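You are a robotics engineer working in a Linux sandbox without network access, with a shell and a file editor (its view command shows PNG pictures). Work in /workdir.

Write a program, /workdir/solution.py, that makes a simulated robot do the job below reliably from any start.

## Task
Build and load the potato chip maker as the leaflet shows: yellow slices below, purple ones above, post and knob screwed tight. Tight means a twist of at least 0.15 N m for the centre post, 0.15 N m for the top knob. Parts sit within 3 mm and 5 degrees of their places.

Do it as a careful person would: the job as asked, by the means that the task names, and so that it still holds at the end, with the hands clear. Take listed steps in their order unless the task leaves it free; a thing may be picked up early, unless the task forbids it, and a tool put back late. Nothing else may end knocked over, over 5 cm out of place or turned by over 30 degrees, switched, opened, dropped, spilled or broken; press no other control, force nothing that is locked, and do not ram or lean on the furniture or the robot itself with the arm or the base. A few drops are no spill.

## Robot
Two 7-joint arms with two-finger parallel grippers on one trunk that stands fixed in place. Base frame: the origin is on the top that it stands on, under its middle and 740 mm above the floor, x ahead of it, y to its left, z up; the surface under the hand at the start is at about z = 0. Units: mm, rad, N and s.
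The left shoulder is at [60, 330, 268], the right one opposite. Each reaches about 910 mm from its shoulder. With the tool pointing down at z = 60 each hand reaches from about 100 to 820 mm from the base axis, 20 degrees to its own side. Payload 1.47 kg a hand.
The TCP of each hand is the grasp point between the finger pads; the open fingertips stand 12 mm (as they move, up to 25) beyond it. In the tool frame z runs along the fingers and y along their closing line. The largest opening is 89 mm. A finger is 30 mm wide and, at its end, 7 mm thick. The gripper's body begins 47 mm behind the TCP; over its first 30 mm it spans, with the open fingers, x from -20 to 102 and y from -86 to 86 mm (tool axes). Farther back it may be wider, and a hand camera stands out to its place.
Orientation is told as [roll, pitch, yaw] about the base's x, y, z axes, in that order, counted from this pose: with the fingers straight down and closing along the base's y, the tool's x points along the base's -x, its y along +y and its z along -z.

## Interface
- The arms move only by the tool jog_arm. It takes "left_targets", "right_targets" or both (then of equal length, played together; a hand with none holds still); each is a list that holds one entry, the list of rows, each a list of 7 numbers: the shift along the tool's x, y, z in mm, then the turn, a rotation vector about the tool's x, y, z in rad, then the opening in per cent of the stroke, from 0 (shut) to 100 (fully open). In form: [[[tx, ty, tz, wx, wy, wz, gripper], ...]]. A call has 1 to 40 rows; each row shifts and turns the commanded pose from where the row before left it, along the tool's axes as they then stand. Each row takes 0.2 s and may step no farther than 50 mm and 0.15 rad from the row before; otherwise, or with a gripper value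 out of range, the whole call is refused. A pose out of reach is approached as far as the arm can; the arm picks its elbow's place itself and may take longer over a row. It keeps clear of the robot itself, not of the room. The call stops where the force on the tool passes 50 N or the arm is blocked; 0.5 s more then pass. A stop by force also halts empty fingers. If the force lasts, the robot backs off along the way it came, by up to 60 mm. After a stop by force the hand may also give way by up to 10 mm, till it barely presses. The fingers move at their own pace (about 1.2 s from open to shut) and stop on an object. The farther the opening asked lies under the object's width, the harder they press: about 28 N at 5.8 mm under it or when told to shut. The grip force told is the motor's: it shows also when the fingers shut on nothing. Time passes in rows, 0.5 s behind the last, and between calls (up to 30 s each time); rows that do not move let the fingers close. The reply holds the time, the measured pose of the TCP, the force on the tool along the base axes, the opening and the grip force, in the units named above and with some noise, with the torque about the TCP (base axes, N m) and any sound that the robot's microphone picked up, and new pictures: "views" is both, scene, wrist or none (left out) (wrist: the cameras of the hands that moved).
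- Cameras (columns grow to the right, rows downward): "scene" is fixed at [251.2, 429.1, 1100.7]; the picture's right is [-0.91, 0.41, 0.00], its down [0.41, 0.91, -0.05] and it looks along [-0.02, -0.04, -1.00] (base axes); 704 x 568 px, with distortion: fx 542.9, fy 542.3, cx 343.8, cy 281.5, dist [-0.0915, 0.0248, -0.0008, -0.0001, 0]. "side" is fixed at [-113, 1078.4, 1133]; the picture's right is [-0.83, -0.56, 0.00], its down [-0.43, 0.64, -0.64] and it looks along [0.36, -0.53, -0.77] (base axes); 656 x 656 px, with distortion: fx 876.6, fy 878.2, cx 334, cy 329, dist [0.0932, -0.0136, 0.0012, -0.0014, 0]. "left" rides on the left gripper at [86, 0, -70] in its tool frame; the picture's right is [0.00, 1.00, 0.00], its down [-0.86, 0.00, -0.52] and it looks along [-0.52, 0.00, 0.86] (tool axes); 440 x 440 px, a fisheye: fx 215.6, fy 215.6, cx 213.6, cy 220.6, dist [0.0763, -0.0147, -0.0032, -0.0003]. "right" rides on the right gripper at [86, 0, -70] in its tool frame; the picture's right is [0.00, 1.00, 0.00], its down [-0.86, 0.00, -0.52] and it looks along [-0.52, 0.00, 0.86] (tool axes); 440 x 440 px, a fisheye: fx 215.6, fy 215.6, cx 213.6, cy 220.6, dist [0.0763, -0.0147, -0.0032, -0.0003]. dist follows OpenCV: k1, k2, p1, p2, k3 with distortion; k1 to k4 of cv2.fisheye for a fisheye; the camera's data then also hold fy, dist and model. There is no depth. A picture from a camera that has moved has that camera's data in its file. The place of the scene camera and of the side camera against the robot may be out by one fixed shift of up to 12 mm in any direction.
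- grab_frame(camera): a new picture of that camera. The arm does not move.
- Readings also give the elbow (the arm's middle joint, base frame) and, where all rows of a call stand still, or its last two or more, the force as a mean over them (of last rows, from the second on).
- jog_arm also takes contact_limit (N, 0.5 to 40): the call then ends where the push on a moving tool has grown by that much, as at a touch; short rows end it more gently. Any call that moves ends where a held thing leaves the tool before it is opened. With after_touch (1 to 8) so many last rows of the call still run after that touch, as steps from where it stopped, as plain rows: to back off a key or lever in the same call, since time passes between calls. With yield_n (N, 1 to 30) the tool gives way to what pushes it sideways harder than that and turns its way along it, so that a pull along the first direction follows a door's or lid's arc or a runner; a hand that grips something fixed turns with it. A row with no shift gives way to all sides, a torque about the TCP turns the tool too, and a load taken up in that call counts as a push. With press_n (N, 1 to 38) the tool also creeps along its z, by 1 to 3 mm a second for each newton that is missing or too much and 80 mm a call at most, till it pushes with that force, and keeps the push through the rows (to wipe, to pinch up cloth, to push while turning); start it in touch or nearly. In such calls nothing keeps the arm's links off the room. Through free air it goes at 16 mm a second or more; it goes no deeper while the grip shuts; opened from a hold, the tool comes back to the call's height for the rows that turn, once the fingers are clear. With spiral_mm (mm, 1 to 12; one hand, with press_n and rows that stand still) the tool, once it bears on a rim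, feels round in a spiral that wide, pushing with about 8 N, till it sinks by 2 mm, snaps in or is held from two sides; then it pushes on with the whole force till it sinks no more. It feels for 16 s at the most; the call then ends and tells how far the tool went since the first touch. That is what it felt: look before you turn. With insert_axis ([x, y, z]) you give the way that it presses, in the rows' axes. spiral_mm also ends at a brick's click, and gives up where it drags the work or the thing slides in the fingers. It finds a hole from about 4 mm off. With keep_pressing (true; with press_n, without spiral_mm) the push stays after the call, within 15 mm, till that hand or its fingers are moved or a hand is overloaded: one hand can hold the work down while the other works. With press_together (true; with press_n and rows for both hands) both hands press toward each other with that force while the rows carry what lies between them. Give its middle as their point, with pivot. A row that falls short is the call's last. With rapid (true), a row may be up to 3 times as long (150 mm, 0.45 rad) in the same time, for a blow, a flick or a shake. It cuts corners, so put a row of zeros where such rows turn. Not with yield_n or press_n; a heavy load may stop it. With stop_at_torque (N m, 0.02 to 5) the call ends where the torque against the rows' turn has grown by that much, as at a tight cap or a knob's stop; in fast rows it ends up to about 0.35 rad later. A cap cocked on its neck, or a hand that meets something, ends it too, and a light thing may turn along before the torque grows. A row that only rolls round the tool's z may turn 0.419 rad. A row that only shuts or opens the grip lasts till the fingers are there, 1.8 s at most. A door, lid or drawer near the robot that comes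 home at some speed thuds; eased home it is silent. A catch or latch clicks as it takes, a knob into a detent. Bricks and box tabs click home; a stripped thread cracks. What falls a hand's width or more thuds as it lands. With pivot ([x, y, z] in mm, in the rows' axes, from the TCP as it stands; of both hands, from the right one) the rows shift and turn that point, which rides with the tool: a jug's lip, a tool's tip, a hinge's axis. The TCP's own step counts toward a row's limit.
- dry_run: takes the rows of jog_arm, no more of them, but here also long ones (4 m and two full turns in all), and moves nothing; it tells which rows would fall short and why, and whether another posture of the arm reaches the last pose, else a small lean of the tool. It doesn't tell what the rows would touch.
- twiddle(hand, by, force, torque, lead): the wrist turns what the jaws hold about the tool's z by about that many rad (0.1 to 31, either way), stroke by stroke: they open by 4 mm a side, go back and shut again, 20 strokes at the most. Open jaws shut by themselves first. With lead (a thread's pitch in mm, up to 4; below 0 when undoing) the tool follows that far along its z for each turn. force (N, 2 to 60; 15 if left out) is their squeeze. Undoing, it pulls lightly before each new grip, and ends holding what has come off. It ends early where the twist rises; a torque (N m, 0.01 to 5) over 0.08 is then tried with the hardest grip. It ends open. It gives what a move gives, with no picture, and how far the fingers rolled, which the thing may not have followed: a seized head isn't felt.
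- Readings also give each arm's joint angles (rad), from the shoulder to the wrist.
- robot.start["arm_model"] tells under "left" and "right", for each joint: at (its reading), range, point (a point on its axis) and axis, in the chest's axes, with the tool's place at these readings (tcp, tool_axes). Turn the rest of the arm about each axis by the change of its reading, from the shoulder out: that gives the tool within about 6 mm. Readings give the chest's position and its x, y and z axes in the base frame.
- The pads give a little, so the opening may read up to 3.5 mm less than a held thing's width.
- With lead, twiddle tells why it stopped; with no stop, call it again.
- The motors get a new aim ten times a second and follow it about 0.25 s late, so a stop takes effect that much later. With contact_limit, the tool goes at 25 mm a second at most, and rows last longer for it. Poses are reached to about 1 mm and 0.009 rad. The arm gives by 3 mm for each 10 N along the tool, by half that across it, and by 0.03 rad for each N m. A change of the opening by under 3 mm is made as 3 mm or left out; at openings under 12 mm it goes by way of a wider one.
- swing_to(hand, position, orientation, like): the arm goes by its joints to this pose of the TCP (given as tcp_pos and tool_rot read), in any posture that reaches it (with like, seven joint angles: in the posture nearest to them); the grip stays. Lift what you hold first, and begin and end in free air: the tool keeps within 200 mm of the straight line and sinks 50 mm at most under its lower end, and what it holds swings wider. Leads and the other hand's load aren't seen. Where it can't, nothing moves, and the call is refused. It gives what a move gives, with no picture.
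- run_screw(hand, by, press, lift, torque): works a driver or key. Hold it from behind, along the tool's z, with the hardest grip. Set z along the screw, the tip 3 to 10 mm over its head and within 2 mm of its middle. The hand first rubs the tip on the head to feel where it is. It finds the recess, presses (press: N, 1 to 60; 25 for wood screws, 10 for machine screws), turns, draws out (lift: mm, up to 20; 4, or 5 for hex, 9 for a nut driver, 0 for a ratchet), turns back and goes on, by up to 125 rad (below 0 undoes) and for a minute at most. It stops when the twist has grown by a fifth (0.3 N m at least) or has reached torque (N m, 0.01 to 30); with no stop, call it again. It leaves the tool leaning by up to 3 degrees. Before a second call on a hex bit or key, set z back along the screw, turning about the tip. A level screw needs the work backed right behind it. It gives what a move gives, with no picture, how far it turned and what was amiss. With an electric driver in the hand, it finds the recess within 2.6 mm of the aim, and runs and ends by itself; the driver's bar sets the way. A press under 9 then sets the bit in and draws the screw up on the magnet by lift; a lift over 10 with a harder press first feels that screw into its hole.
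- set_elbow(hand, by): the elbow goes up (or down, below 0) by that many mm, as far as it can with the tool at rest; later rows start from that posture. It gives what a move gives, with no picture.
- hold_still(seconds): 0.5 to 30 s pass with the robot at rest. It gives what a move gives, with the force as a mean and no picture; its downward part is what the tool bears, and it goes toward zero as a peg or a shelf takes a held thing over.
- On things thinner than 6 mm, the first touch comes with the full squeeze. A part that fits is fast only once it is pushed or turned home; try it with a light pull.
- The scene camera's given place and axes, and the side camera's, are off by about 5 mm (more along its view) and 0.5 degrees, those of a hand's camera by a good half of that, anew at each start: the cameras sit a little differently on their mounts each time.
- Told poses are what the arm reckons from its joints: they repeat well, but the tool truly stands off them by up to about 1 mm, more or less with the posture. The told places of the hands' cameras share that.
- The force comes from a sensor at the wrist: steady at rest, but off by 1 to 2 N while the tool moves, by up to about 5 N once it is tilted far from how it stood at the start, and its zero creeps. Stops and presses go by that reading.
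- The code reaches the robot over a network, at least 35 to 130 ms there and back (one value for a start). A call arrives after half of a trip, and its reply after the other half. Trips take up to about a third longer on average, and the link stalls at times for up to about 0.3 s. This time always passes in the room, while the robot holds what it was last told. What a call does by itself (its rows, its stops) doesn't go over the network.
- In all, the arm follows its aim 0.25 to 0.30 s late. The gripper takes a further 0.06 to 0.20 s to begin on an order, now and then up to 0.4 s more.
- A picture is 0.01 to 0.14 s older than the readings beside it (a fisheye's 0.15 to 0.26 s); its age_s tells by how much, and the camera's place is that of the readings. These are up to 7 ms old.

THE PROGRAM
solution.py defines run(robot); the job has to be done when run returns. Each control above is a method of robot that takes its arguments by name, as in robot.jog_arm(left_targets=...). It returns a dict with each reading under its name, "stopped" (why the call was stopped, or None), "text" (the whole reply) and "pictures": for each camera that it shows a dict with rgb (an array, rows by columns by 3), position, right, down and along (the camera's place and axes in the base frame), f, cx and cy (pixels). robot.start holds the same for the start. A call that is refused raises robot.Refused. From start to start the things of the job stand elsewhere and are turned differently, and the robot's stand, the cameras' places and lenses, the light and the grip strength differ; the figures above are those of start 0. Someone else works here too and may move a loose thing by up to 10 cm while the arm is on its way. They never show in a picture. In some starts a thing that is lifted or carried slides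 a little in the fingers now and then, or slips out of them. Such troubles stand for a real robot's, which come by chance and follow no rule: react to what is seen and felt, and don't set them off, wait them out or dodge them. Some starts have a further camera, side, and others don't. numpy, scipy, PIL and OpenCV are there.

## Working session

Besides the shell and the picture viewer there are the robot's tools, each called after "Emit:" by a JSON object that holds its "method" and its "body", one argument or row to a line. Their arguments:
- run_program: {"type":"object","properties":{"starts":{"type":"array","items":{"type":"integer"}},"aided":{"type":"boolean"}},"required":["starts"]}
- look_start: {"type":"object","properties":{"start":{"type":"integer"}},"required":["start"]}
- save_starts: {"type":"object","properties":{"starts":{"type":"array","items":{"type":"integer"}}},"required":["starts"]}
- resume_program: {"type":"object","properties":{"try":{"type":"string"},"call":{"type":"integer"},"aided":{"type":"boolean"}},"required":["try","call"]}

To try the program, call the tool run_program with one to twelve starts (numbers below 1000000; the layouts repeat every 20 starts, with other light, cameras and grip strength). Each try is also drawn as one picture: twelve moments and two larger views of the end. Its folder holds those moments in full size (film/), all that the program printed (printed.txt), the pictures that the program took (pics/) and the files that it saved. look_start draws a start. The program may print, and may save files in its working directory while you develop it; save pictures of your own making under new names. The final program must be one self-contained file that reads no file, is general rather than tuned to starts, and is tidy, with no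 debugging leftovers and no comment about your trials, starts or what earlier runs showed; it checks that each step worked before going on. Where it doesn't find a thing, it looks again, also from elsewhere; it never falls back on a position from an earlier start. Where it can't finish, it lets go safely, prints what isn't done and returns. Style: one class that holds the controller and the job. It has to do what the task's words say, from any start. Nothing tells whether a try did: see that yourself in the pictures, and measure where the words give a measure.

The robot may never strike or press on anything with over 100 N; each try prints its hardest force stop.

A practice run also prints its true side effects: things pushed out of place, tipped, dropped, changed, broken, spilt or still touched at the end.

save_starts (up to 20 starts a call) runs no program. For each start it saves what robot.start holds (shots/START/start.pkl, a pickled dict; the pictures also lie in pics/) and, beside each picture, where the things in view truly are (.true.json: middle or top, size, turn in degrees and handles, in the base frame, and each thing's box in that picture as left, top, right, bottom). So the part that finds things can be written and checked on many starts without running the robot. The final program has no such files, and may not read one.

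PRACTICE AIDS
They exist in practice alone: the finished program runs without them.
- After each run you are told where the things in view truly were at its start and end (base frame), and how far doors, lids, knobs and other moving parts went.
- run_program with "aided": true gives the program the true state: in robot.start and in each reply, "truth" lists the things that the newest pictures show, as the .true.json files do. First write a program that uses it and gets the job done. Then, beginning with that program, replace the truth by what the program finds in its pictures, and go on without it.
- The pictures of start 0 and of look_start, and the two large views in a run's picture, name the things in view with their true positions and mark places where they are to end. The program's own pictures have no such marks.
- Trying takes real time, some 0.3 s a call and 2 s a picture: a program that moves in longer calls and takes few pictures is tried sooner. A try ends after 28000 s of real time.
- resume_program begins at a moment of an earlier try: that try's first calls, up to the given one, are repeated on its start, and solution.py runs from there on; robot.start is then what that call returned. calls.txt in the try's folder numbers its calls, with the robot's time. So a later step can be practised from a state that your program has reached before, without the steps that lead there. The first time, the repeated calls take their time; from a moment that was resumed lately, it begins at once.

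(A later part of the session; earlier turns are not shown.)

Emit:
{"method": "run_program", "body": {
  "starts": [710,711,712,713,714,715,716,717,718,719]
}}

```text
start 710: the program ran to its end; ended at 869 s after 541 calls; force stops 0; side effects: none; picture: runs/067_start710/film.png
truly, at the start (base frame, mm): drip dish middle [288.0, 358.0, 21.0], turned 31.0 degrees; slotted ring middle [177.0, -52.0, 13.0], turned -92.0 degrees; yellow potato slice middle [165.0, 613.0, 28.0], turned -89.0 degrees; yellow potato slice middle [209.0, 614.0, 28.0], turned -89.0 degrees; yellow potato slice middle [253.0, 615.0, 28.0], turned -89.0 degrees; yellow potato slice middle [297.0, 616.0, 28.0], turned -89.0 degrees; yellow potato slice middle [341.0, 616.0, 28.0], turned -89.0 degrees; yellow potato slice middle [385.0, 617.0, 28.0], turned -89.0 degrees; slotted ring middle [331.0, 32.0, 13.0], turned -92.0 degrees; purple potato slice middle [163.0, 693.0, 28.0], turned -89.0 degrees; purple potato slice middle [207.0, 694.0, 28.0], turned -89.0 degrees; purple potato slice middle [251.0, 695.0, 28.0], turned -89.0 degrees; purple potato slice middle [295.0, 696.0, 28.0], turned -89.0 degrees; purple potato slice middle [339.0, 696.0, 28.0], turned -89.0 degrees; purple potato slice middle [383.0, 697.0, 28.0], turned -89.0 degrees; centre post middle [340.0, -99.0, 49.0], turned 88.0 degrees
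truly, at the end (base frame, mm): drip dish middle [288.0, 360.0, 21.0], turned 31.0 degrees; slotted ring middle [288.0, 360.0, 19.0], turned -82.0 degrees; yellow potato slice middle [335.0, 341.0, 35.0], turned 158.0 degrees; yellow potato slice middle [295.0, 310.0, 35.0], turned 98.0 degrees; yellow potato slice middle [248.0, 328.0, 35.0], turned -142.0 degrees; yellow potato slice middle [240.0, 380.0, 35.0], turned 157.0 degrees; slotted ring middle [289.0, 359.0, 95.0], turned -22.0 degrees; purple potato slice middle [336.0, 341.0, 111.0], turned 159.0 degrees; purple potato slice middle [329.0, 391.0, 111.0], turned -142.0 degrees; purple potato slice middle [297.0, 308.0, 111.0], turned 98.0 degrees; purple potato slice middle [281.0, 409.0, 111.0], turned -82.0 degrees; purple potato slice middle [250.0, 329.0, 111.0], turned -142.0 degrees; purple potato slice middle [243.0, 377.0, 111.0], turned 158.0 degrees; centre post middle [288.0, 360.0, 72.0], turned 127.0 degrees; top knob middle [288.0, 360.0, 118.0], turned 140.0 degrees; maze leaflet middle [535.0, 270.0, 833.0], turned -90.0 degrees

start 711: the program ran to its end; ended at 936 s after 603 calls; force stops 0; side effects: none; picture: runs/067_start711/film.png
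truly, at the start (base frame, mm): drip dish middle [340.0, 137.0, 21.0], turned 78.0 degrees; slotted ring middle [234.0, -412.0, 13.0], turned -87.0 degrees; yellow potato slice middle [226.0, 325.0, 28.0], turned -88.0 degrees; yellow potato slice middle [270.0, 326.0, 28.0], turned -88.0 degrees; yellow potato slice middle [313.0, 328.0, 28.0], turned -88.0 degrees; yellow potato slice middle [357.0, 329.0, 28.0], turned -88.0 degrees; yellow potato slice middle [401.0, 331.0, 28.0], turned -88.0 degrees; yellow potato slice middle [445.0, 332.0, 28.0], turned -88.0 degrees; slotted ring middle [380.0, -316.0, 13.0], turned -87.0 degrees; purple potato slice middle [223.0, 405.0, 28.0], turned -88.0 degrees; purple potato slice middle [267.0, 406.0, 28.0], turned -88.0 degrees; purple potato slice middle [311.0, 407.0, 28.0], turned -88.0 degrees; purple potato slice middle [355.0, 409.0, 28.0], turned -88.0 degrees; purple potato slice middle [399.0, 410.0, 28.0], turned -88.0 degrees; purple potato slice middle [443.0, 412.0, 28.0], turned -88.0 degrees; centre post middle [401.0, -445.0, 49.0], turned 93.0 degrees
truly, at the end (base frame, mm): drip dish middle [339.0, 137.0, 21.0], turned 78.0 degrees; slotted ring middle [340.0, 138.0, 19.0], turned -4.0 degrees; yellow potato slice middle [391.0, 135.0, 35.0], turned 176.0 degrees; yellow potato slice middle [363.0, 93.0, 35.0], turned -64.0 degrees; yellow potato slice middle [312.0, 98.0, 35.0], turned -124.0 degrees; yellow potato slice middle [367.0, 179.0, 35.0], turned 56.0 degrees; yellow potato slice middle [289.0, 141.0, 35.0], turned -4.0 degrees; yellow potato slice middle [318.0, 183.0, 35.0], turned -64.0 degrees; slotted ring middle [339.0, 138.0, 95.0], turned -5.0 degrees; purple potato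 slice middle [387.0, 133.0, 111.0], turned 175.0 degrees; purple potato slice middle [360.0, 94.0, 111.0], turned 115.0 degrees; purple potato slice middle [367.0, 179.0, 111.0], turned -125.0 degrees; purple potato slice middle [310.0, 95.0, 111.0], turned 55.0 degrees; purple potato slice middle [319.0, 182.0, 111.0], turned 115.0 degrees; purple potato slice middle [290.0, 142.0, 111.0], turned 175.0 degrees; top knob middle [339.0, 137.0, 118.0], turned 145.0 degrees

start 712: the program ran to its end; ended at 880 s after 561 calls; force stops 0; side effects: none; picture: runs/067_start712/film.png
truly, at the start (base frame, mm): drip dish middle [328.0, 284.0, 21.0], turned 170.0 degrees; slotted ring middle [267.0, -201.0, 13.0], turned -97.0 degrees; yellow potato slice middle [232.0, 568.0, 28.0], turned -96.0 degrees; yellow potato slice middle [276.0, 563.0, 28.0], turned -96.0 degrees; yellow potato slice middle [320.0, 559.0, 28.0], turned -96.0 degrees; yellow potato slice middle [364.0, 554.0, 28.0], turned -96.0 degrees; yellow potato slice middle [408.0, 550.0, 28.0], turned -96.0 degrees; yellow potato slice middle [451.0, 546.0, 28.0], turned -96.0 degrees; slotted ring middle [426.0, -129.0, 13.0], turned -97.0 degrees; purple potato slice middle [240.0, 647.0, 28.0], turned -96.0 degrees; purple potato slice middle [284.0, 643.0, 28.0], turned -96.0 degrees; purple potato slice middle [328.0, 638.0, 28.0], turned -96.0 degrees; purple potato slice middle [372.0, 634.0, 28.0], turned -96.0 degrees; purple potato slice middle [416.0, 630.0, 28.0], turned -96.0 degrees; purple potato slice middle [459.0, 625.0, 28.0], turned -96.0 degrees; centre post middle [426.0, -260.0, 49.0], turned 83.0 degrees
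truly, at the end (base frame, mm): drip dish middle [327.0, 283.0, 21.0], turned 172.0 degrees; slotted ring middle [327.0, 283.0, 95.0], turned -37.0 degrees; yellow potato slice middle [374.0, 301.0, 35.0], turned -159.0 degrees; yellow potato slice middle [367.0, 251.0, 35.0], turned 141.0 degrees; yellow potato slice middle [336.0, 333.0, 35.0], turned -99.0 degrees; yellow potato slice middle [320.0, 233.0, 35.0], turned 80.0 degrees; yellow potato slice middle [282.0, 266.0, 35.0], turned -159.0 degrees; yellow potato slice middle [290.0, 314.0, 35.0], turned 142.0 degrees; slotted ring middle [328.0, 283.0, 19.0], turned -39.0 degrees; purple potato slice middle [367.0, 253.0, 111.0], turned 143.0 degrees; purple potato slice middle [374.0, 303.0, 111.0], turned -157.0 degrees; purple potato slice middle [322.0, 233.0, 111.0], turned 83.0 degrees; purple potato slice middle [334.0, 333.0, 111.0], turned -97.0 degrees; purple potato slice middle [283.0, 264.0, 111.0], turned -156.0 degrees; purple potato slice middle [288.0, 312.0, 111.0], turned 143.0 degrees; centre post middle [327.0, 283.0, 72.0], turned 137.0 degrees

start 713: the program ran to its end; ended at 941 s after 591 calls; force stops 0; side effects: none; picture: runs/067_start713/film.png
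truly, at the start (base frame, mm): drip dish middle [332.0, 117.0, 21.0], turned -17.0 degrees; slotted ring middle [226.0, -305.0, 13.0], turned -91.0 degrees; yellow potato slice middle [230.0, 373.0, 28.0], turned -75.0 degrees; yellow potato slice middle [273.0, 384.0, 28.0], turned -75.0 degrees; yellow potato slice middle [315.0, 395.0, 28.0], turned -75.0 degrees; yellow potato slice middle [358.0, 407.0, 28.0], turned -75.0 degrees; yellow potato slice middle [400.0, 418.0, 28.0], turned -75.0 degrees; yellow potato slice middle [443.0, 429.0, 28.0], turned -75.0 degrees; slotted ring middle [378.0, -218.0, 13.0], turned -91.0 degrees; purple potato slice middle [210.0, 450.0, 28.0], turned -75.0 degrees; purple potato slice middle [252.0, 461.0, 28.0], turned -75.0 degrees; purple potato slice middle [295.0, 473.0, 28.0], turned -75.0 degrees; purple potato slice middle [337.0, 484.0, 28.0], turned -75.0 degrees; purple potato slice middle [380.0, 495.0, 28.0], turned -75.0 degrees; purple potato slice middle [422.0, 507.0, 28.0], turned -75.0 degrees; centre post middle [390.0, -348.0, 49.0], turned 89.0 degrees
truly, at the end (base frame, mm): drip dish middle [332.0, 118.0, 21.0], turned -18.0 degrees; slotted ring middle [332.0, 117.0, 19.0], turned -65.0 degrees; yellow potato slice middle [354.0, 71.0, 35.0], turned 115.0 degrees; yellow potato slice middle [384.0, 113.0, 35.0], turned -5.0 degrees; yellow potato slice middle [304.0, 77.0, 35.0], turned -125.0 degrees; yellow potato slice middle [360.0, 157.0, 35.0], turned 54.0 degrees; yellow potato slice middle [282.0, 122.0, 35.0], turned -5.0 degrees; yellow potato slice middle [311.0, 163.0, 35.0], turned -65.0 degrees; slotted ring middle [332.0, 117.0, 95.0], turned -66.0 degrees; purple potato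 slice middle [355.0, 70.0, 111.0], turned 114.0 degrees; purple potato slice middle [384.0, 113.0, 111.0], turned 174.0 degrees; purple potato slice middle [303.0, 77.0, 111.0], turned 54.0 degrees; purple potato slice middle [362.0, 159.0, 111.0], turned -125.0 degrees; purple potato slice middle [284.0, 123.0, 111.0], turned 174.0 degrees; purple potato slice middle [312.0, 162.0, 111.0], turned 114.0 degrees; centre post middle [332.0, 118.0, 72.0], turned 140.0 degrees

start 714: the program ran to its end; ended at 1223 s after 764 calls; force stops 0; side effects: none; picture: runs/067_start714/film.png
truly, at the start (base frame, mm): drip dish middle [328.0, 3.0, 21.0], turned -93.0 degrees; slotted ring middle [236.0, -413.0, 13.0], turned -90.0 degrees; yellow potato slice middle [240.0, 294.0, 28.0], turned -85.0 degrees; yellow potato slice middle [284.0, 298.0, 28.0], turned -85.0 degrees; yellow potato slice middle [328.0, 302.0, 28.0], turned -85.0 degrees; yellow potato slice middle [372.0, 306.0, 28.0], turned -85.0 degrees; yellow potato slice middle [416.0, 310.0, 28.0], turned -85.0 degrees; yellow potato slice middle [459.0, 314.0, 28.0], turned -85.0 degrees; slotted ring middle [386.0, -322.0, 13.0], turned -90.0 degrees; purple potato slice middle [233.0, 374.0, 28.0], turned -85.0 degrees; purple potato slice middle [277.0, 378.0, 28.0], turned -85.0 degrees; purple potato slice middle [321.0, 382.0, 28.0], turned -85.0 degrees; purple potato slice middle [364.0, 386.0, 28.0], turned -85.0 degrees; purple potato slice middle [408.0, 390.0, 28.0], turned -85.0 degrees; purple potato slice middle [452.0, 394.0, 28.0], turned -85.0 degrees; centre post middle [401.0, -452.0, 49.0], turned 90.0 degrees
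truly, at the end (base frame, mm): drip dish middle [328.0, 2.0, 21.0], turned -93.0 degrees; slotted ring middle [328.0, 2.0, 19.0], turned -20.0 degrees; yellow potato slice middle [337.0, -47.0, 35.0], turned -80.0 degrees; yellow potato slice middle [373.0, -17.0, 35.0], turned -21.0 degrees; yellow potato slice middle [366.0, 34.0, 35.0], turned 40.0 degrees; yellow potato slice middle [280.0, 20.0, 35.0], turned -20.0 degrees; yellow potato slice middle [289.0, -31.0, 35.0], turned 40.0 degrees; yellow potato slice middle [320.0, 53.0, 35.0], turned -80.0 degrees; slotted ring middle [328.0, 1.0, 95.0], turned -21.0 degrees; purple potato slice middle [264.0, 359.0, 19.0], turned -130.0 degrees; purple potato slice middle [375.0, -17.0, 111.0], turned 159.0 degrees; purple potato slice middle [290.0, -31.0, 111.0], turned 39.0 degrees; purple potato slice middle [367.0, 34.0, 111.0], turned -141.0 degrees; purple potato slice middle [283.0, 19.0, 111.0], turned 160.0 degrees; purple potato slice middle [320.0, 51.0, 111.0], turned 100.0 degrees; centre post middle [328.0, 2.0, 72.0], turned 175.0 degrees
Setback: the yellow slice slipped out of the fingers.
Setback: the purple slice slipped out of the fingers.
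Setback: the place is out of reach.
Setback: the place is out of reach.
Setback: the place is out of reach.
Setback: the place is out of reach.
Setback: the place is out of reach.
Setback: the place is out of reach.
Setback: the place is out of reach.
Setback: the place is out of reach.
Not done: loading the purple slices.

start 715: the program ran to its end; ended at 855 s after 549 calls; force stops 0; side effects: none; picture: runs/067_start715/film.png
truly, at the start (base frame, mm): drip dish middle [348.0, 321.0, 21.0], turned -76.0 degrees; slotted ring middle [248.0, -60.0, 13.0], turned -92.0 degrees; yellow potato slice middle [234.0, 613.0, 28.0], turned -97.0 degrees; yellow potato slice middle [278.0, 608.0, 28.0], turned -97.0 degrees; yellow potato slice middle [322.0, 602.0, 28.0], turned -97.0 degrees; yellow potato slice middle [365.0, 597.0, 28.0], turned -97.0 degrees; yellow potato slice middle [409.0, 592.0, 28.0], turned -97.0 degrees; yellow potato slice middle [453.0, 587.0, 28.0], turned -97.0 degrees; slotted ring middle [402.0, 25.0, 13.0], turned -92.0 degrees; purple potato slice middle [244.0, 692.0, 28.0], turned -97.0 degrees; purple potato slice middle [287.0, 687.0, 28.0], turned -97.0 degrees; purple potato slice middle [331.0, 682.0, 28.0], turned -97.0 degrees; purple potato slice middle [375.0, 677.0, 28.0], turned -97.0 degrees; purple potato slice middle [419.0, 671.0, 28.0], turned -97.0 degrees; purple potato slice middle [462.0, 666.0, 28.0], turned -97.0 degrees; centre post middle [412.0, -105.0, 49.0], turned 88.0 degrees
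truly, at the end (base frame, mm): drip dish middle [348.0, 321.0, 21.0], turned -76.0 degrees; slotted ring middle [348.0, 322.0, 95.0], turned -31.0 degrees; yellow potato slice middle [393.0, 346.0, 35.0], turned -151.0 degrees; yellow potato slice middle [392.0, 296.0, 35.0], turned 149.0 degrees; yellow potato slice middle [348.0, 271.0, 35.0], turned 88.0 degrees; yellow potato slice middle [350.0, 371.0, 35.0], turned -91.0 degrees; yellow potato slice middle [306.0, 298.0, 35.0], turned -152.0 degrees; yellow potato slice middle [306.0, 348.0, 35.0], turned 149.0 degrees; slotted ring middle [348.0, 322.0, 19.0], turned -31.0 degrees; purple potato slice middle [392.0, 296.0, 111.0], turned 149.0 degrees; purple potato slice middle [392.0, 345.0, 111.0], turned -152.0 degrees; purple potato slice middle [349.0, 372.0, 111.0], turned -92.0 degrees; purple potato slice middle [348.0, 271.0, 111.0], turned 89.0 degrees; purple potato slice middle [306.0, 347.0, 111.0], turned 148.0 degrees; purple potato slice middle [305.0, 299.0, 111.0], turned -151.0 degrees; centre post middle [348.0, 321.0, 72.0], turned 140.0 degrees
Setback: the yellow slice slipped out of the fingers.

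start 716: the program ran to its end; ended at 924 s after 590 calls; force stops 0; side effects: none; picture: runs/067_start716/film.png
truly, at the start (base frame, mm): drip dish middle [286.0, 307.0, 21.0], turned -11.0 degrees; slotted ring middle [167.0, -130.0, 13.0], turned -88.0 degrees; yellow potato slice middle [179.0, 522.0, 28.0], turned -81.0 degrees; yellow potato slice middle [222.0, 529.0, 28.0], turned -81.0 degrees; yellow potato slice middle [266.0, 536.0, 28.0], turned -81.0 degrees; yellow potato slice middle [309.0, 543.0, 28.0], turned -81.0 degrees; yellow potato slice middle [353.0, 550.0, 28.0], turned -81.0 degrees; yellow potato slice middle [396.0, 557.0, 28.0], turned -81.0 degrees; slotted ring middle [315.0, -36.0, 13.0], turned -88.0 degrees; purple potato slice middle [166.0, 601.0, 28.0], turned -81.0 degrees; purple potato slice middle [210.0, 608.0, 28.0], turned -81.0 degrees; purple potato slice middle [253.0, 615.0, 28.0], turned -81.0 degrees; purple potato slice middle [297.0, 622.0, 28.0], turned -81.0 degrees; purple potato slice middle [340.0, 629.0, 28.0], turned -81.0 degrees; purple potato slice middle [383.0, 636.0, 28.0], turned -81.0 degrees; centre post middle [334.0, -165.0, 49.0], turned 92.0 degrees
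truly, at the end (base frame, mm): drip dish middle [286.0, 307.0, 21.0], turned -10.0 degrees; slotted ring middle [287.0, 307.0, 95.0], turned -92.0 degrees; yellow potato slice middle [330.0, 279.0, 35.0], turned 146.0 degrees; yellow potato slice middle [333.0, 329.0, 35.0], turned -155.0 degrees; yellow potato slice middle [283.0, 258.0, 35.0], turned 86.0 degrees; yellow potato slice middle [290.0, 358.0, 35.0], turned -94.0 degrees; yellow potato slice middle [243.0, 287.0, 35.0], turned -154.0 degrees; yellow potato slice middle [247.0, 335.0, 35.0], turned 146.0 degrees; slotted ring middle [287.0, 307.0, 19.0], turned -34.0 degrees; purple potato slice middle [330.0, 279.0, 111.0], turned 148.0 degrees; purple potato slice middle [332.0, 331.0, 111.0], turned -152.0 degrees; purple potato slice middle [286.0, 256.0, 111.0], turned 88.0 degrees; purple potato slice middle [289.0, 358.0, 111.0], turned -92.0 degrees; purple potato slice middle [245.0, 284.0, 111.0], turned -152.0 degrees; purple potato slice middle [246.0, 332.0, 111.0], turned 147.0 degrees; top knob middle [286.0, 307.0, 118.0], turned 147.0 degrees
Setback: the yellow slice slipped out of the fingers.
Setback: the yellow slice slipped out of the fingers.
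Setback: the purple slice slipped out of the fingers.

start 717: the program ran to its end; ended at 946 s after 600 calls; force stops 0; side effects: none; picture: runs/067_start717/film.png
truly, at the start (base frame, mm): drip dish middle [362.0, -145.0, 21.0], turned -93.0 degrees; slotted ring middle [225.0, -593.0, 13.0], turned -83.0 degrees; yellow potato slice middle [232.0, 170.0, 28.0], turned -99.0 degrees; yellow potato slice middle [276.0, 163.0, 28.0], turned -99.0 degrees; yellow potato slice middle [319.0, 156.0, 28.0], turned -99.0 degrees; yellow potato slice middle [363.0, 149.0, 28.0], turned -99.0 degrees; yellow potato slice middle [406.0, 142.0, 28.0], turned -99.0 degrees; yellow potato slice middle [450.0, 135.0, 28.0], turned -99.0 degrees; slotted ring middle [363.0, -486.0, 13.0], turned -83.0 degrees; purple potato slice middle [245.0, 249.0, 28.0], turned -99.0 degrees; purple potato slice middle [289.0, 242.0, 28.0], turned -99.0 degrees; purple potato slice middle [332.0, 235.0, 28.0], turned -99.0 degrees; purple potato slice middle [375.0, 228.0, 28.0], turned -99.0 degrees; purple potato slice middle [419.0, 221.0, 28.0], turned -99.0 degrees; purple potato slice middle [462.0, 214.0, 28.0], turned -99.0 degrees; centre post middle [393.0, -613.0, 49.0], turned 97.0 degrees
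truly, at the end (base frame, mm): drip dish middle [361.0, -145.0, 21.0], turned -93.0 degrees; slotted ring middle [360.0, -146.0, 19.0], turned -26.0 degrees; yellow potato slice middle [363.0, -198.0, 35.0], turned -88.0 degrees; yellow potato slice middle [404.0, -168.0, 35.0], turned -26.0 degrees; yellow potato slice middle [319.0, -174.0, 35.0], turned 34.0 degrees; yellow potato slice middle [401.0, -119.0, 35.0], turned 34.0 degrees; yellow potato slice middle [314.0, -123.0, 35.0], turned -26.0 degrees; yellow potato slice middle [357.0, -97.0, 35.0], turned -86.0 degrees; slotted ring middle [361.0, -146.0, 95.0], turned -26.0 degrees; purple potato slice middle [364.0, -194.0, 111.0], turned -86.0 degrees; purple potato slice middle [404.0, -167.0, 111.0], turned -26.0 degrees; purple potato slice middle [319.0, -174.0, 111.0], turned 34.0 degrees; purple potato slice middle [401.0, -118.0, 111.0], turned 34.0 degrees; purple potato slice middle [315.0, -123.0, 111.0], turned -26.0 degrees; purple potato slice middle [358.0, -95.0, 111.0], turned -86.0 degrees; centre post middle [361.0, -145.0, 72.0], turned 148.0 degrees

start 718: the program ran to its end; ended at 913 s after 571 calls; force stops 0; side effects: none; picture: runs/067_start718/film.png
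truly, at the start (base frame, mm): drip dish middle [343.0, 99.0, 21.0], turned 169.0 degrees; slotted ring middle [255.0, -406.0, 13.0], turned -92.0 degrees; yellow potato slice middle [244.0, 330.0, 28.0], turned -86.0 degrees; yellow potato slice middle [288.0, 333.0, 28.0], turned -86.0 degrees; yellow potato slice middle [332.0, 337.0, 28.0], turned -86.0 degrees; yellow potato slice middle [376.0, 340.0, 28.0], turned -86.0 degrees; yellow potato slice middle [419.0, 343.0, 28.0], turned -86.0 degrees; yellow potato slice middle [463.0, 347.0, 28.0], turned -86.0 degrees; slotted ring middle [407.0, -321.0, 13.0], turned -92.0 degrees; purple potato slice middle [238.0, 410.0, 28.0], turned -86.0 degrees; purple potato slice middle [282.0, 413.0, 28.0], turned -86.0 degrees; purple potato slice middle [326.0, 416.0, 28.0], turned -86.0 degrees; purple potato slice middle [370.0, 420.0, 28.0], turned -86.0 degrees; purple potato slice middle [413.0, 423.0, 28.0], turned -86.0 degrees; purple potato slice middle [457.0, 426.0, 28.0], turned -86.0 degrees; centre post middle [418.0, -451.0, 49.0], turned 88.0 degrees
truly, at the end (base frame, mm): drip dish middle [342.0, 99.0, 21.0], turned 169.0 degrees; slotted ring middle [343.0, 100.0, 19.0], turned -8.0 degrees; yellow potato slice middle [362.0, 54.0, 35.0], turned 112.0 degrees; yellow potato slice middle [390.0, 94.0, 35.0], turned -8.0 degrees; yellow potato slice middle [313.0, 62.0, 35.0], turned -128.0 degrees; yellow potato slice middle [373.0, 139.0, 35.0], turned 52.0 degrees; yellow potato slice middle [293.0, 108.0, 35.0], turned -8.0 degrees; yellow potato slice middle [324.0, 147.0, 35.0], turned -68.0 degrees; slotted ring middle [343.0, 100.0, 95.0], turned -7.0 degrees; purple potato slice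 middle [362.0, 55.0, 111.0], turned 113.0 degrees; purple potato slice middle [394.0, 94.0, 111.0], turned 173.0 degrees; purple potato slice middle [312.0, 59.0, 111.0], turned 53.0 degrees; purple potato slice middle [373.0, 142.0, 111.0], turned -127.0 degrees; purple potato slice middle [294.0, 106.0, 111.0], turned 173.0 degrees; purple potato slice middle [324.0, 144.0, 111.0], turned 113.0 degrees; top knob middle [342.0, 99.0, 118.0], turned 112.0 degrees

start 719: the program ran to its end; ended at 864 s after 565 calls; force stops 0; side effects: none; picture: runs/067_start719/film.png
truly, at the start (base frame, mm): drip dish middle [324.0, 249.0, 21.0], turned 168.0 degrees; slotted ring middle [233.0, -208.0, 13.0], turned -94.0 degrees; yellow potato slice middle [232.0, 548.0, 28.0], turned -84.0 degrees; yellow potato slice middle [275.0, 553.0, 28.0], turned -84.0 degrees; yellow potato slice middle [319.0, 557.0, 28.0], turned -84.0 degrees; yellow potato slice middle [363.0, 562.0, 28.0], turned -84.0 degrees; yellow potato slice middle [407.0, 566.0, 28.0], turned -84.0 degrees; yellow potato slice middle [450.0, 571.0, 28.0], turned -84.0 degrees; slotted ring middle [390.0, -129.0, 13.0], turned -94.0 degrees; purple potato slice middle [223.0, 628.0, 28.0], turned -84.0 degrees; purple potato slice middle [267.0, 632.0, 28.0], turned -84.0 degrees; purple potato slice middle [311.0, 637.0, 28.0], turned -84.0 degrees; purple potato slice middle [355.0, 641.0, 28.0], turned -84.0 degrees; purple potato slice middle [399.0, 646.0, 28.0], turned -84.0 degrees; purple potato slice middle [442.0, 650.0, 28.0], turned -84.0 degrees; centre post middle [395.0, -260.0, 49.0], turned 86.0 degrees
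truly, at the end (base frame, mm): drip dish middle [325.0, 249.0, 21.0], turned 167.0 degrees; slotted ring middle [325.0, 250.0, 95.0], turned -44.0 degrees; yellow potato slice middle [361.0, 213.0, 35.0], turned 133.0 degrees; yellow potato slice middle [375.0, 261.0, 35.0], turned -167.0 degrees; yellow potato slice middle [312.0, 201.0, 35.0], turned 74.0 degrees; yellow potato slice middle [340.0, 298.0, 35.0], turned -107.0 degrees; yellow potato slice middle [278.0, 238.0, 35.0], turned -166.0 degrees; yellow potato slice middle [292.0, 285.0, 35.0], turned 134.0 degrees; slotted ring middle [325.0, 249.0, 19.0], turned -46.0 degrees; purple potato slice middle [363.0, 214.0, 111.0], turned 136.0 degrees; purple potato slice middle [373.0, 264.0, 111.0], turned -165.0 degrees; purple potato slice middle [313.0, 200.0, 111.0], turned 76.0 degrees; purple potato slice middle [337.0, 299.0, 111.0], turned -104.0 degrees; purple potato slice middle [277.0, 236.0, 111.0], turned -164.0 degrees; purple potato slice middle [290.0, 284.0, 111.0], turned 136.0 degrees; centre post middle [325.0, 249.0, 72.0], turned 107.0 degrees
```

View /workdir/runs/067_start714/film.png

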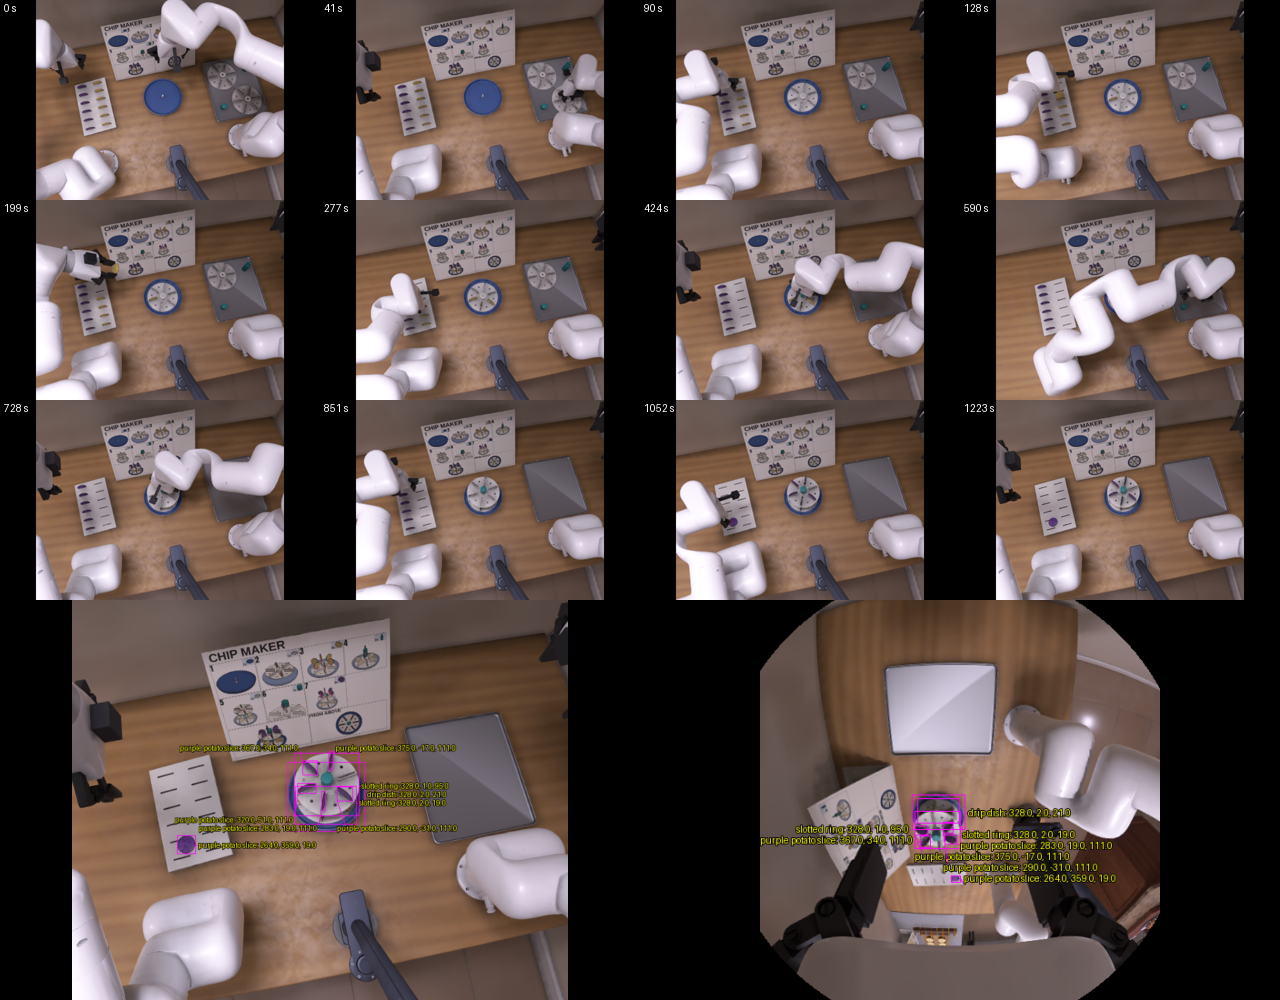

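```bash
cd /workdir; ls runs/067_start714; ls runs/067_start714/pics | tail -80 | grep png | tr '\n' ' '; cat runs/067_start714/printed.txt; wc -l dev/p*.py
```

```text
calls.txt
film
film.png
pics
printed.txt
solution.py
728_left.png 732_left.png 734_left.png 736_left.png 738_left.png 740_left.png 743_left.png 746_left.png 748_left.png 750_left.png 752_left.png 754_left.png 757_left.png 760_left.png 762_left.png 765_left.png 767_left.png 769_left.png 772_left.png 775_left.png 777_left.png 779_left.png 781_left.png 783_left.png 786_left.png 789_left.png 791_left.png 793_left.png 796_left.png 798_left.png 801_left.png 804_left.png 806_left.png 808_left.png 810_left.png 812_left.png 815_left.png 818_left.png 820_left.png 822_left.png Setback: the yellow slice slipped out of the fingers.
Setback: the purple slice slipped out of the fingers.
Setback: the place is out of reach.
Setback: the place is out of reach.
Setback: the place is out of reach.
Setback: the place is out of reach.
Setback: the place is out of reach.
Setback: the place is out of reach.
Setback: the place is out of reach.
Setback: the place is out of reach.
Not done: loading the purple slices.
  162 dev/p1_head.py
  525 dev/p2_vis.py
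  972 dev/p3_job.py
   37 dev/p4_dev.py
 1696 total
```

```bash
cd /workdir; cat dev/p1_head.py
```

```text
"""Builds and loads the potato chip maker in the order of its leaflet.

Ring onto the dish's stud, six yellow slices, centre post, second ring, knob, six
purple slices. Things are located by fitting their outlines to the hand cameras'
pictures, and each camera is calibrated on the fingers that it sees. A pose is a
pair (position, rotation matrix) in the base frame. Units: mm, rad, N and N m.
"""
import itertools
from collections import Counter, namedtuple
from contextlib import suppress
from functools import partial
from types import SimpleNamespace

import cv2
import numpy as np
from scipy.spatial.transform import Rotation

# The parts. Heights count from a part's foot; a slice's pose is that of its middle.
DISH_R, DISH_RIM, DISH_FLOOR = 95.0, 19.7, 10.0
STUD_R, STUD_H = 4.0, 31.0
RING_R, PLATE_H, HUB_R, HUB_H, BORE_R = 76.0, 3.0, 15.0, 18.0, 4.5
SLOT_AT, SLOT_H, DRAIN_AT, DRAIN_R = 50.0, 16.0, 55.0, 3.8
POST_R, POST_H, KNOB_R, KNOB_H = 13.3, 58.0, 13.8, 27.0
SLICE_R, SLICE_T = 22.0, 3.0
RACK_HALF, RACK_H, RACK_SLICE_Z = (78.7, 133.0), 18.5, 28.0
COLOURS = ("yellow", "purple")
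SIXTH = np.pi / 3

# The robot.
HANDS = ("left", "right")
OTHER = {"left": "right", "right": "left"}
SHOULDER = {"left": np.array([60.0, 330.0, 268.0]), "right": np.array([60.0, -330.0, 268.0])}
STROKE, FINGER_HALF = 88.8, 15.0
PADS = np.array([0.0, 0.0, 15.0])
CAMERA = np.array([100.0, 0.0, -70.0])
PALM = [(x, y, -60) for x in (-20, 40, 102) for y in (-86, 0, 86)]
UP = np.array([0.0, 0.0, 1.0])
DOWN = np.diag([-1.0, 1.0, -1.0])


def name_of(kind):
    return kind + " slice" * (kind in COLOURS)


# ---------------------------------------------------------------- geometry

def wrap(angle, period=2 * np.pi):
    return (angle + period / 2) % period - period / 2


def heading(angle):
    return np.stack([np.cos(angle), np.sin(angle), np.zeros_like(angle)], -1)


def bearing(vector):
    return float(np.arctan2(vector[1], vector[0]))


def flat(vector):
    """The level length of a vector."""
    return float(np.hypot(vector[0], vector[1]))


def unit(vector):
    return vector / np.linalg.norm(vector, axis=-1, keepdims=True)


def at_height(point, z):
    return np.array([point[0], point[1], z], float)


def turned(rotvec):
    return Rotation.from_rotvec(rotvec).as_matrix()


def turn_between(first, second):
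    """The rotation vector, in the first one's axes, that leads to the second."""
    return Rotation.from_matrix(first.T @ second).as_rotvec()


def slant(axis):
    """The angle between a direction and the vertical."""
    return float(np.arctan2(flat(axis), axis[2]))


def compose(first, second):
    return first[0] + first[1] @ second[0], first[1] @ second[1]


def invert(pose):
    return -pose[1].T @ pose[0], pose[1].T


def apply(pose, points):
    return pose[0] + np.asarray(points, float) @ pose[1].T


def raised(pose, by):
    return pose[0] + by * UP, pose[1]


def backed(pose, by):
    """A tool pose drawn back along its fingers."""
    return pose[0] - by * pose[1][:, 2], pose[1]


def upright(point, yaw=0.0):
    return np.asarray(point, float), turned(yaw * UP)


def spun(pose, by):
    """A pose turned about its own z."""
    return pose[0], pose[1] @ turned(by * UP)


def tool_axes(yaw, lean=0.0):
    """Fingers down with the camera looking along yaw; lean raises the camera's side."""
    return Rotation.from_euler("ZY", [yaw, lean]).as_matrix() @ DOWN


def closing_along(across, lean=0.0):
    """Fingers as nearly down as goes when they close along a direction, then leant."""
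    ahead = unit(np.cross(UP, across))
    return np.array([ahead, across, np.cross(ahead, across)]).T @ turned([0, lean, 0])


def righted(tool):
    """A tool pose with its fingers turned down to 45 degrees, if they are nearly level."""
    back = -tool[1][:, 2]
    if slant(back) < 1.1:
        return tool
    return tool[0], turned((slant(back) - np.pi / 4) * unit(np.cross(back, UP))) @ tool[1]


def tip_length(width):
    """How far the fingertips stand beyond the TCP at this opening."""
    return float(np.sqrt(54.7 ** 2 - (35 - (STROKE - width) / 2) ** 2) - 29.4)


def joint_angles(model, chest, poses):
    """An arm's elbow-up joint angles for tool poses; NaN for those out of its reach."""
    at, axes, points = (np.array(model[key], float) for key in ("at", "axis", "point"))
    targets, rotations = (np.array(column) for column in zip(*poses))
    out = targets - chest - points[0]
    azimuth = np.arctan2(out[:, 1], out[:, 0])
    roll = wrap(np.arctan2(rotations[:, 1, 0], rotations[:, 0, 0]) - azimuth)
    angles = np.tile([0, 0, 0, 2.2, 0, 0.9, 0], (len(poses), 1))
    angles[:, 0], angles[:, 6] = azimuth * axes[0, 2], -roll * axes[0, 2]
    for _ in range(40):
        frame, origin, lines = np.tile(np.eye(3), (len(poses), 1, 1)), np.tile(chest, (len(poses), 1)), []
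        for joint in range(7):
            axis, point = frame @ axes[joint], frame @ points[joint] + origin
            frame = turned(axis * (angles[:, [joint]] - at[joint])) @ frame
            origin = point - frame @ points[joint]
            lines.append((axis * (joint != 2), point))
        tcp = frame @ np.array(model["tcp"]) + origin
        turns = Rotation.from_matrix(rotations @ np.array(model["tool_axes"]) @ frame.swapaxes(1, 2)).as_rotvec()
        miss = np.hstack([(targets - tcp) / 200, turns])
        slopes = np.stack([np.hstack([np.cross(axis, tcp - point) / 200, axis]) for axis, point in lines], 1)
        steps = np.linalg.solve(slopes @ slopes.swapaxes(1, 2) + 0.003 * np.eye(7), slopes @ miss[..., None])[..., 0]
        angles += steps / np.maximum(1, np.abs(steps).max(1, keepdims=True) / 0.25)
    return np.where(np.abs(miss).max(1, keepdims=True) < 0.005, angles, np.nan)
```

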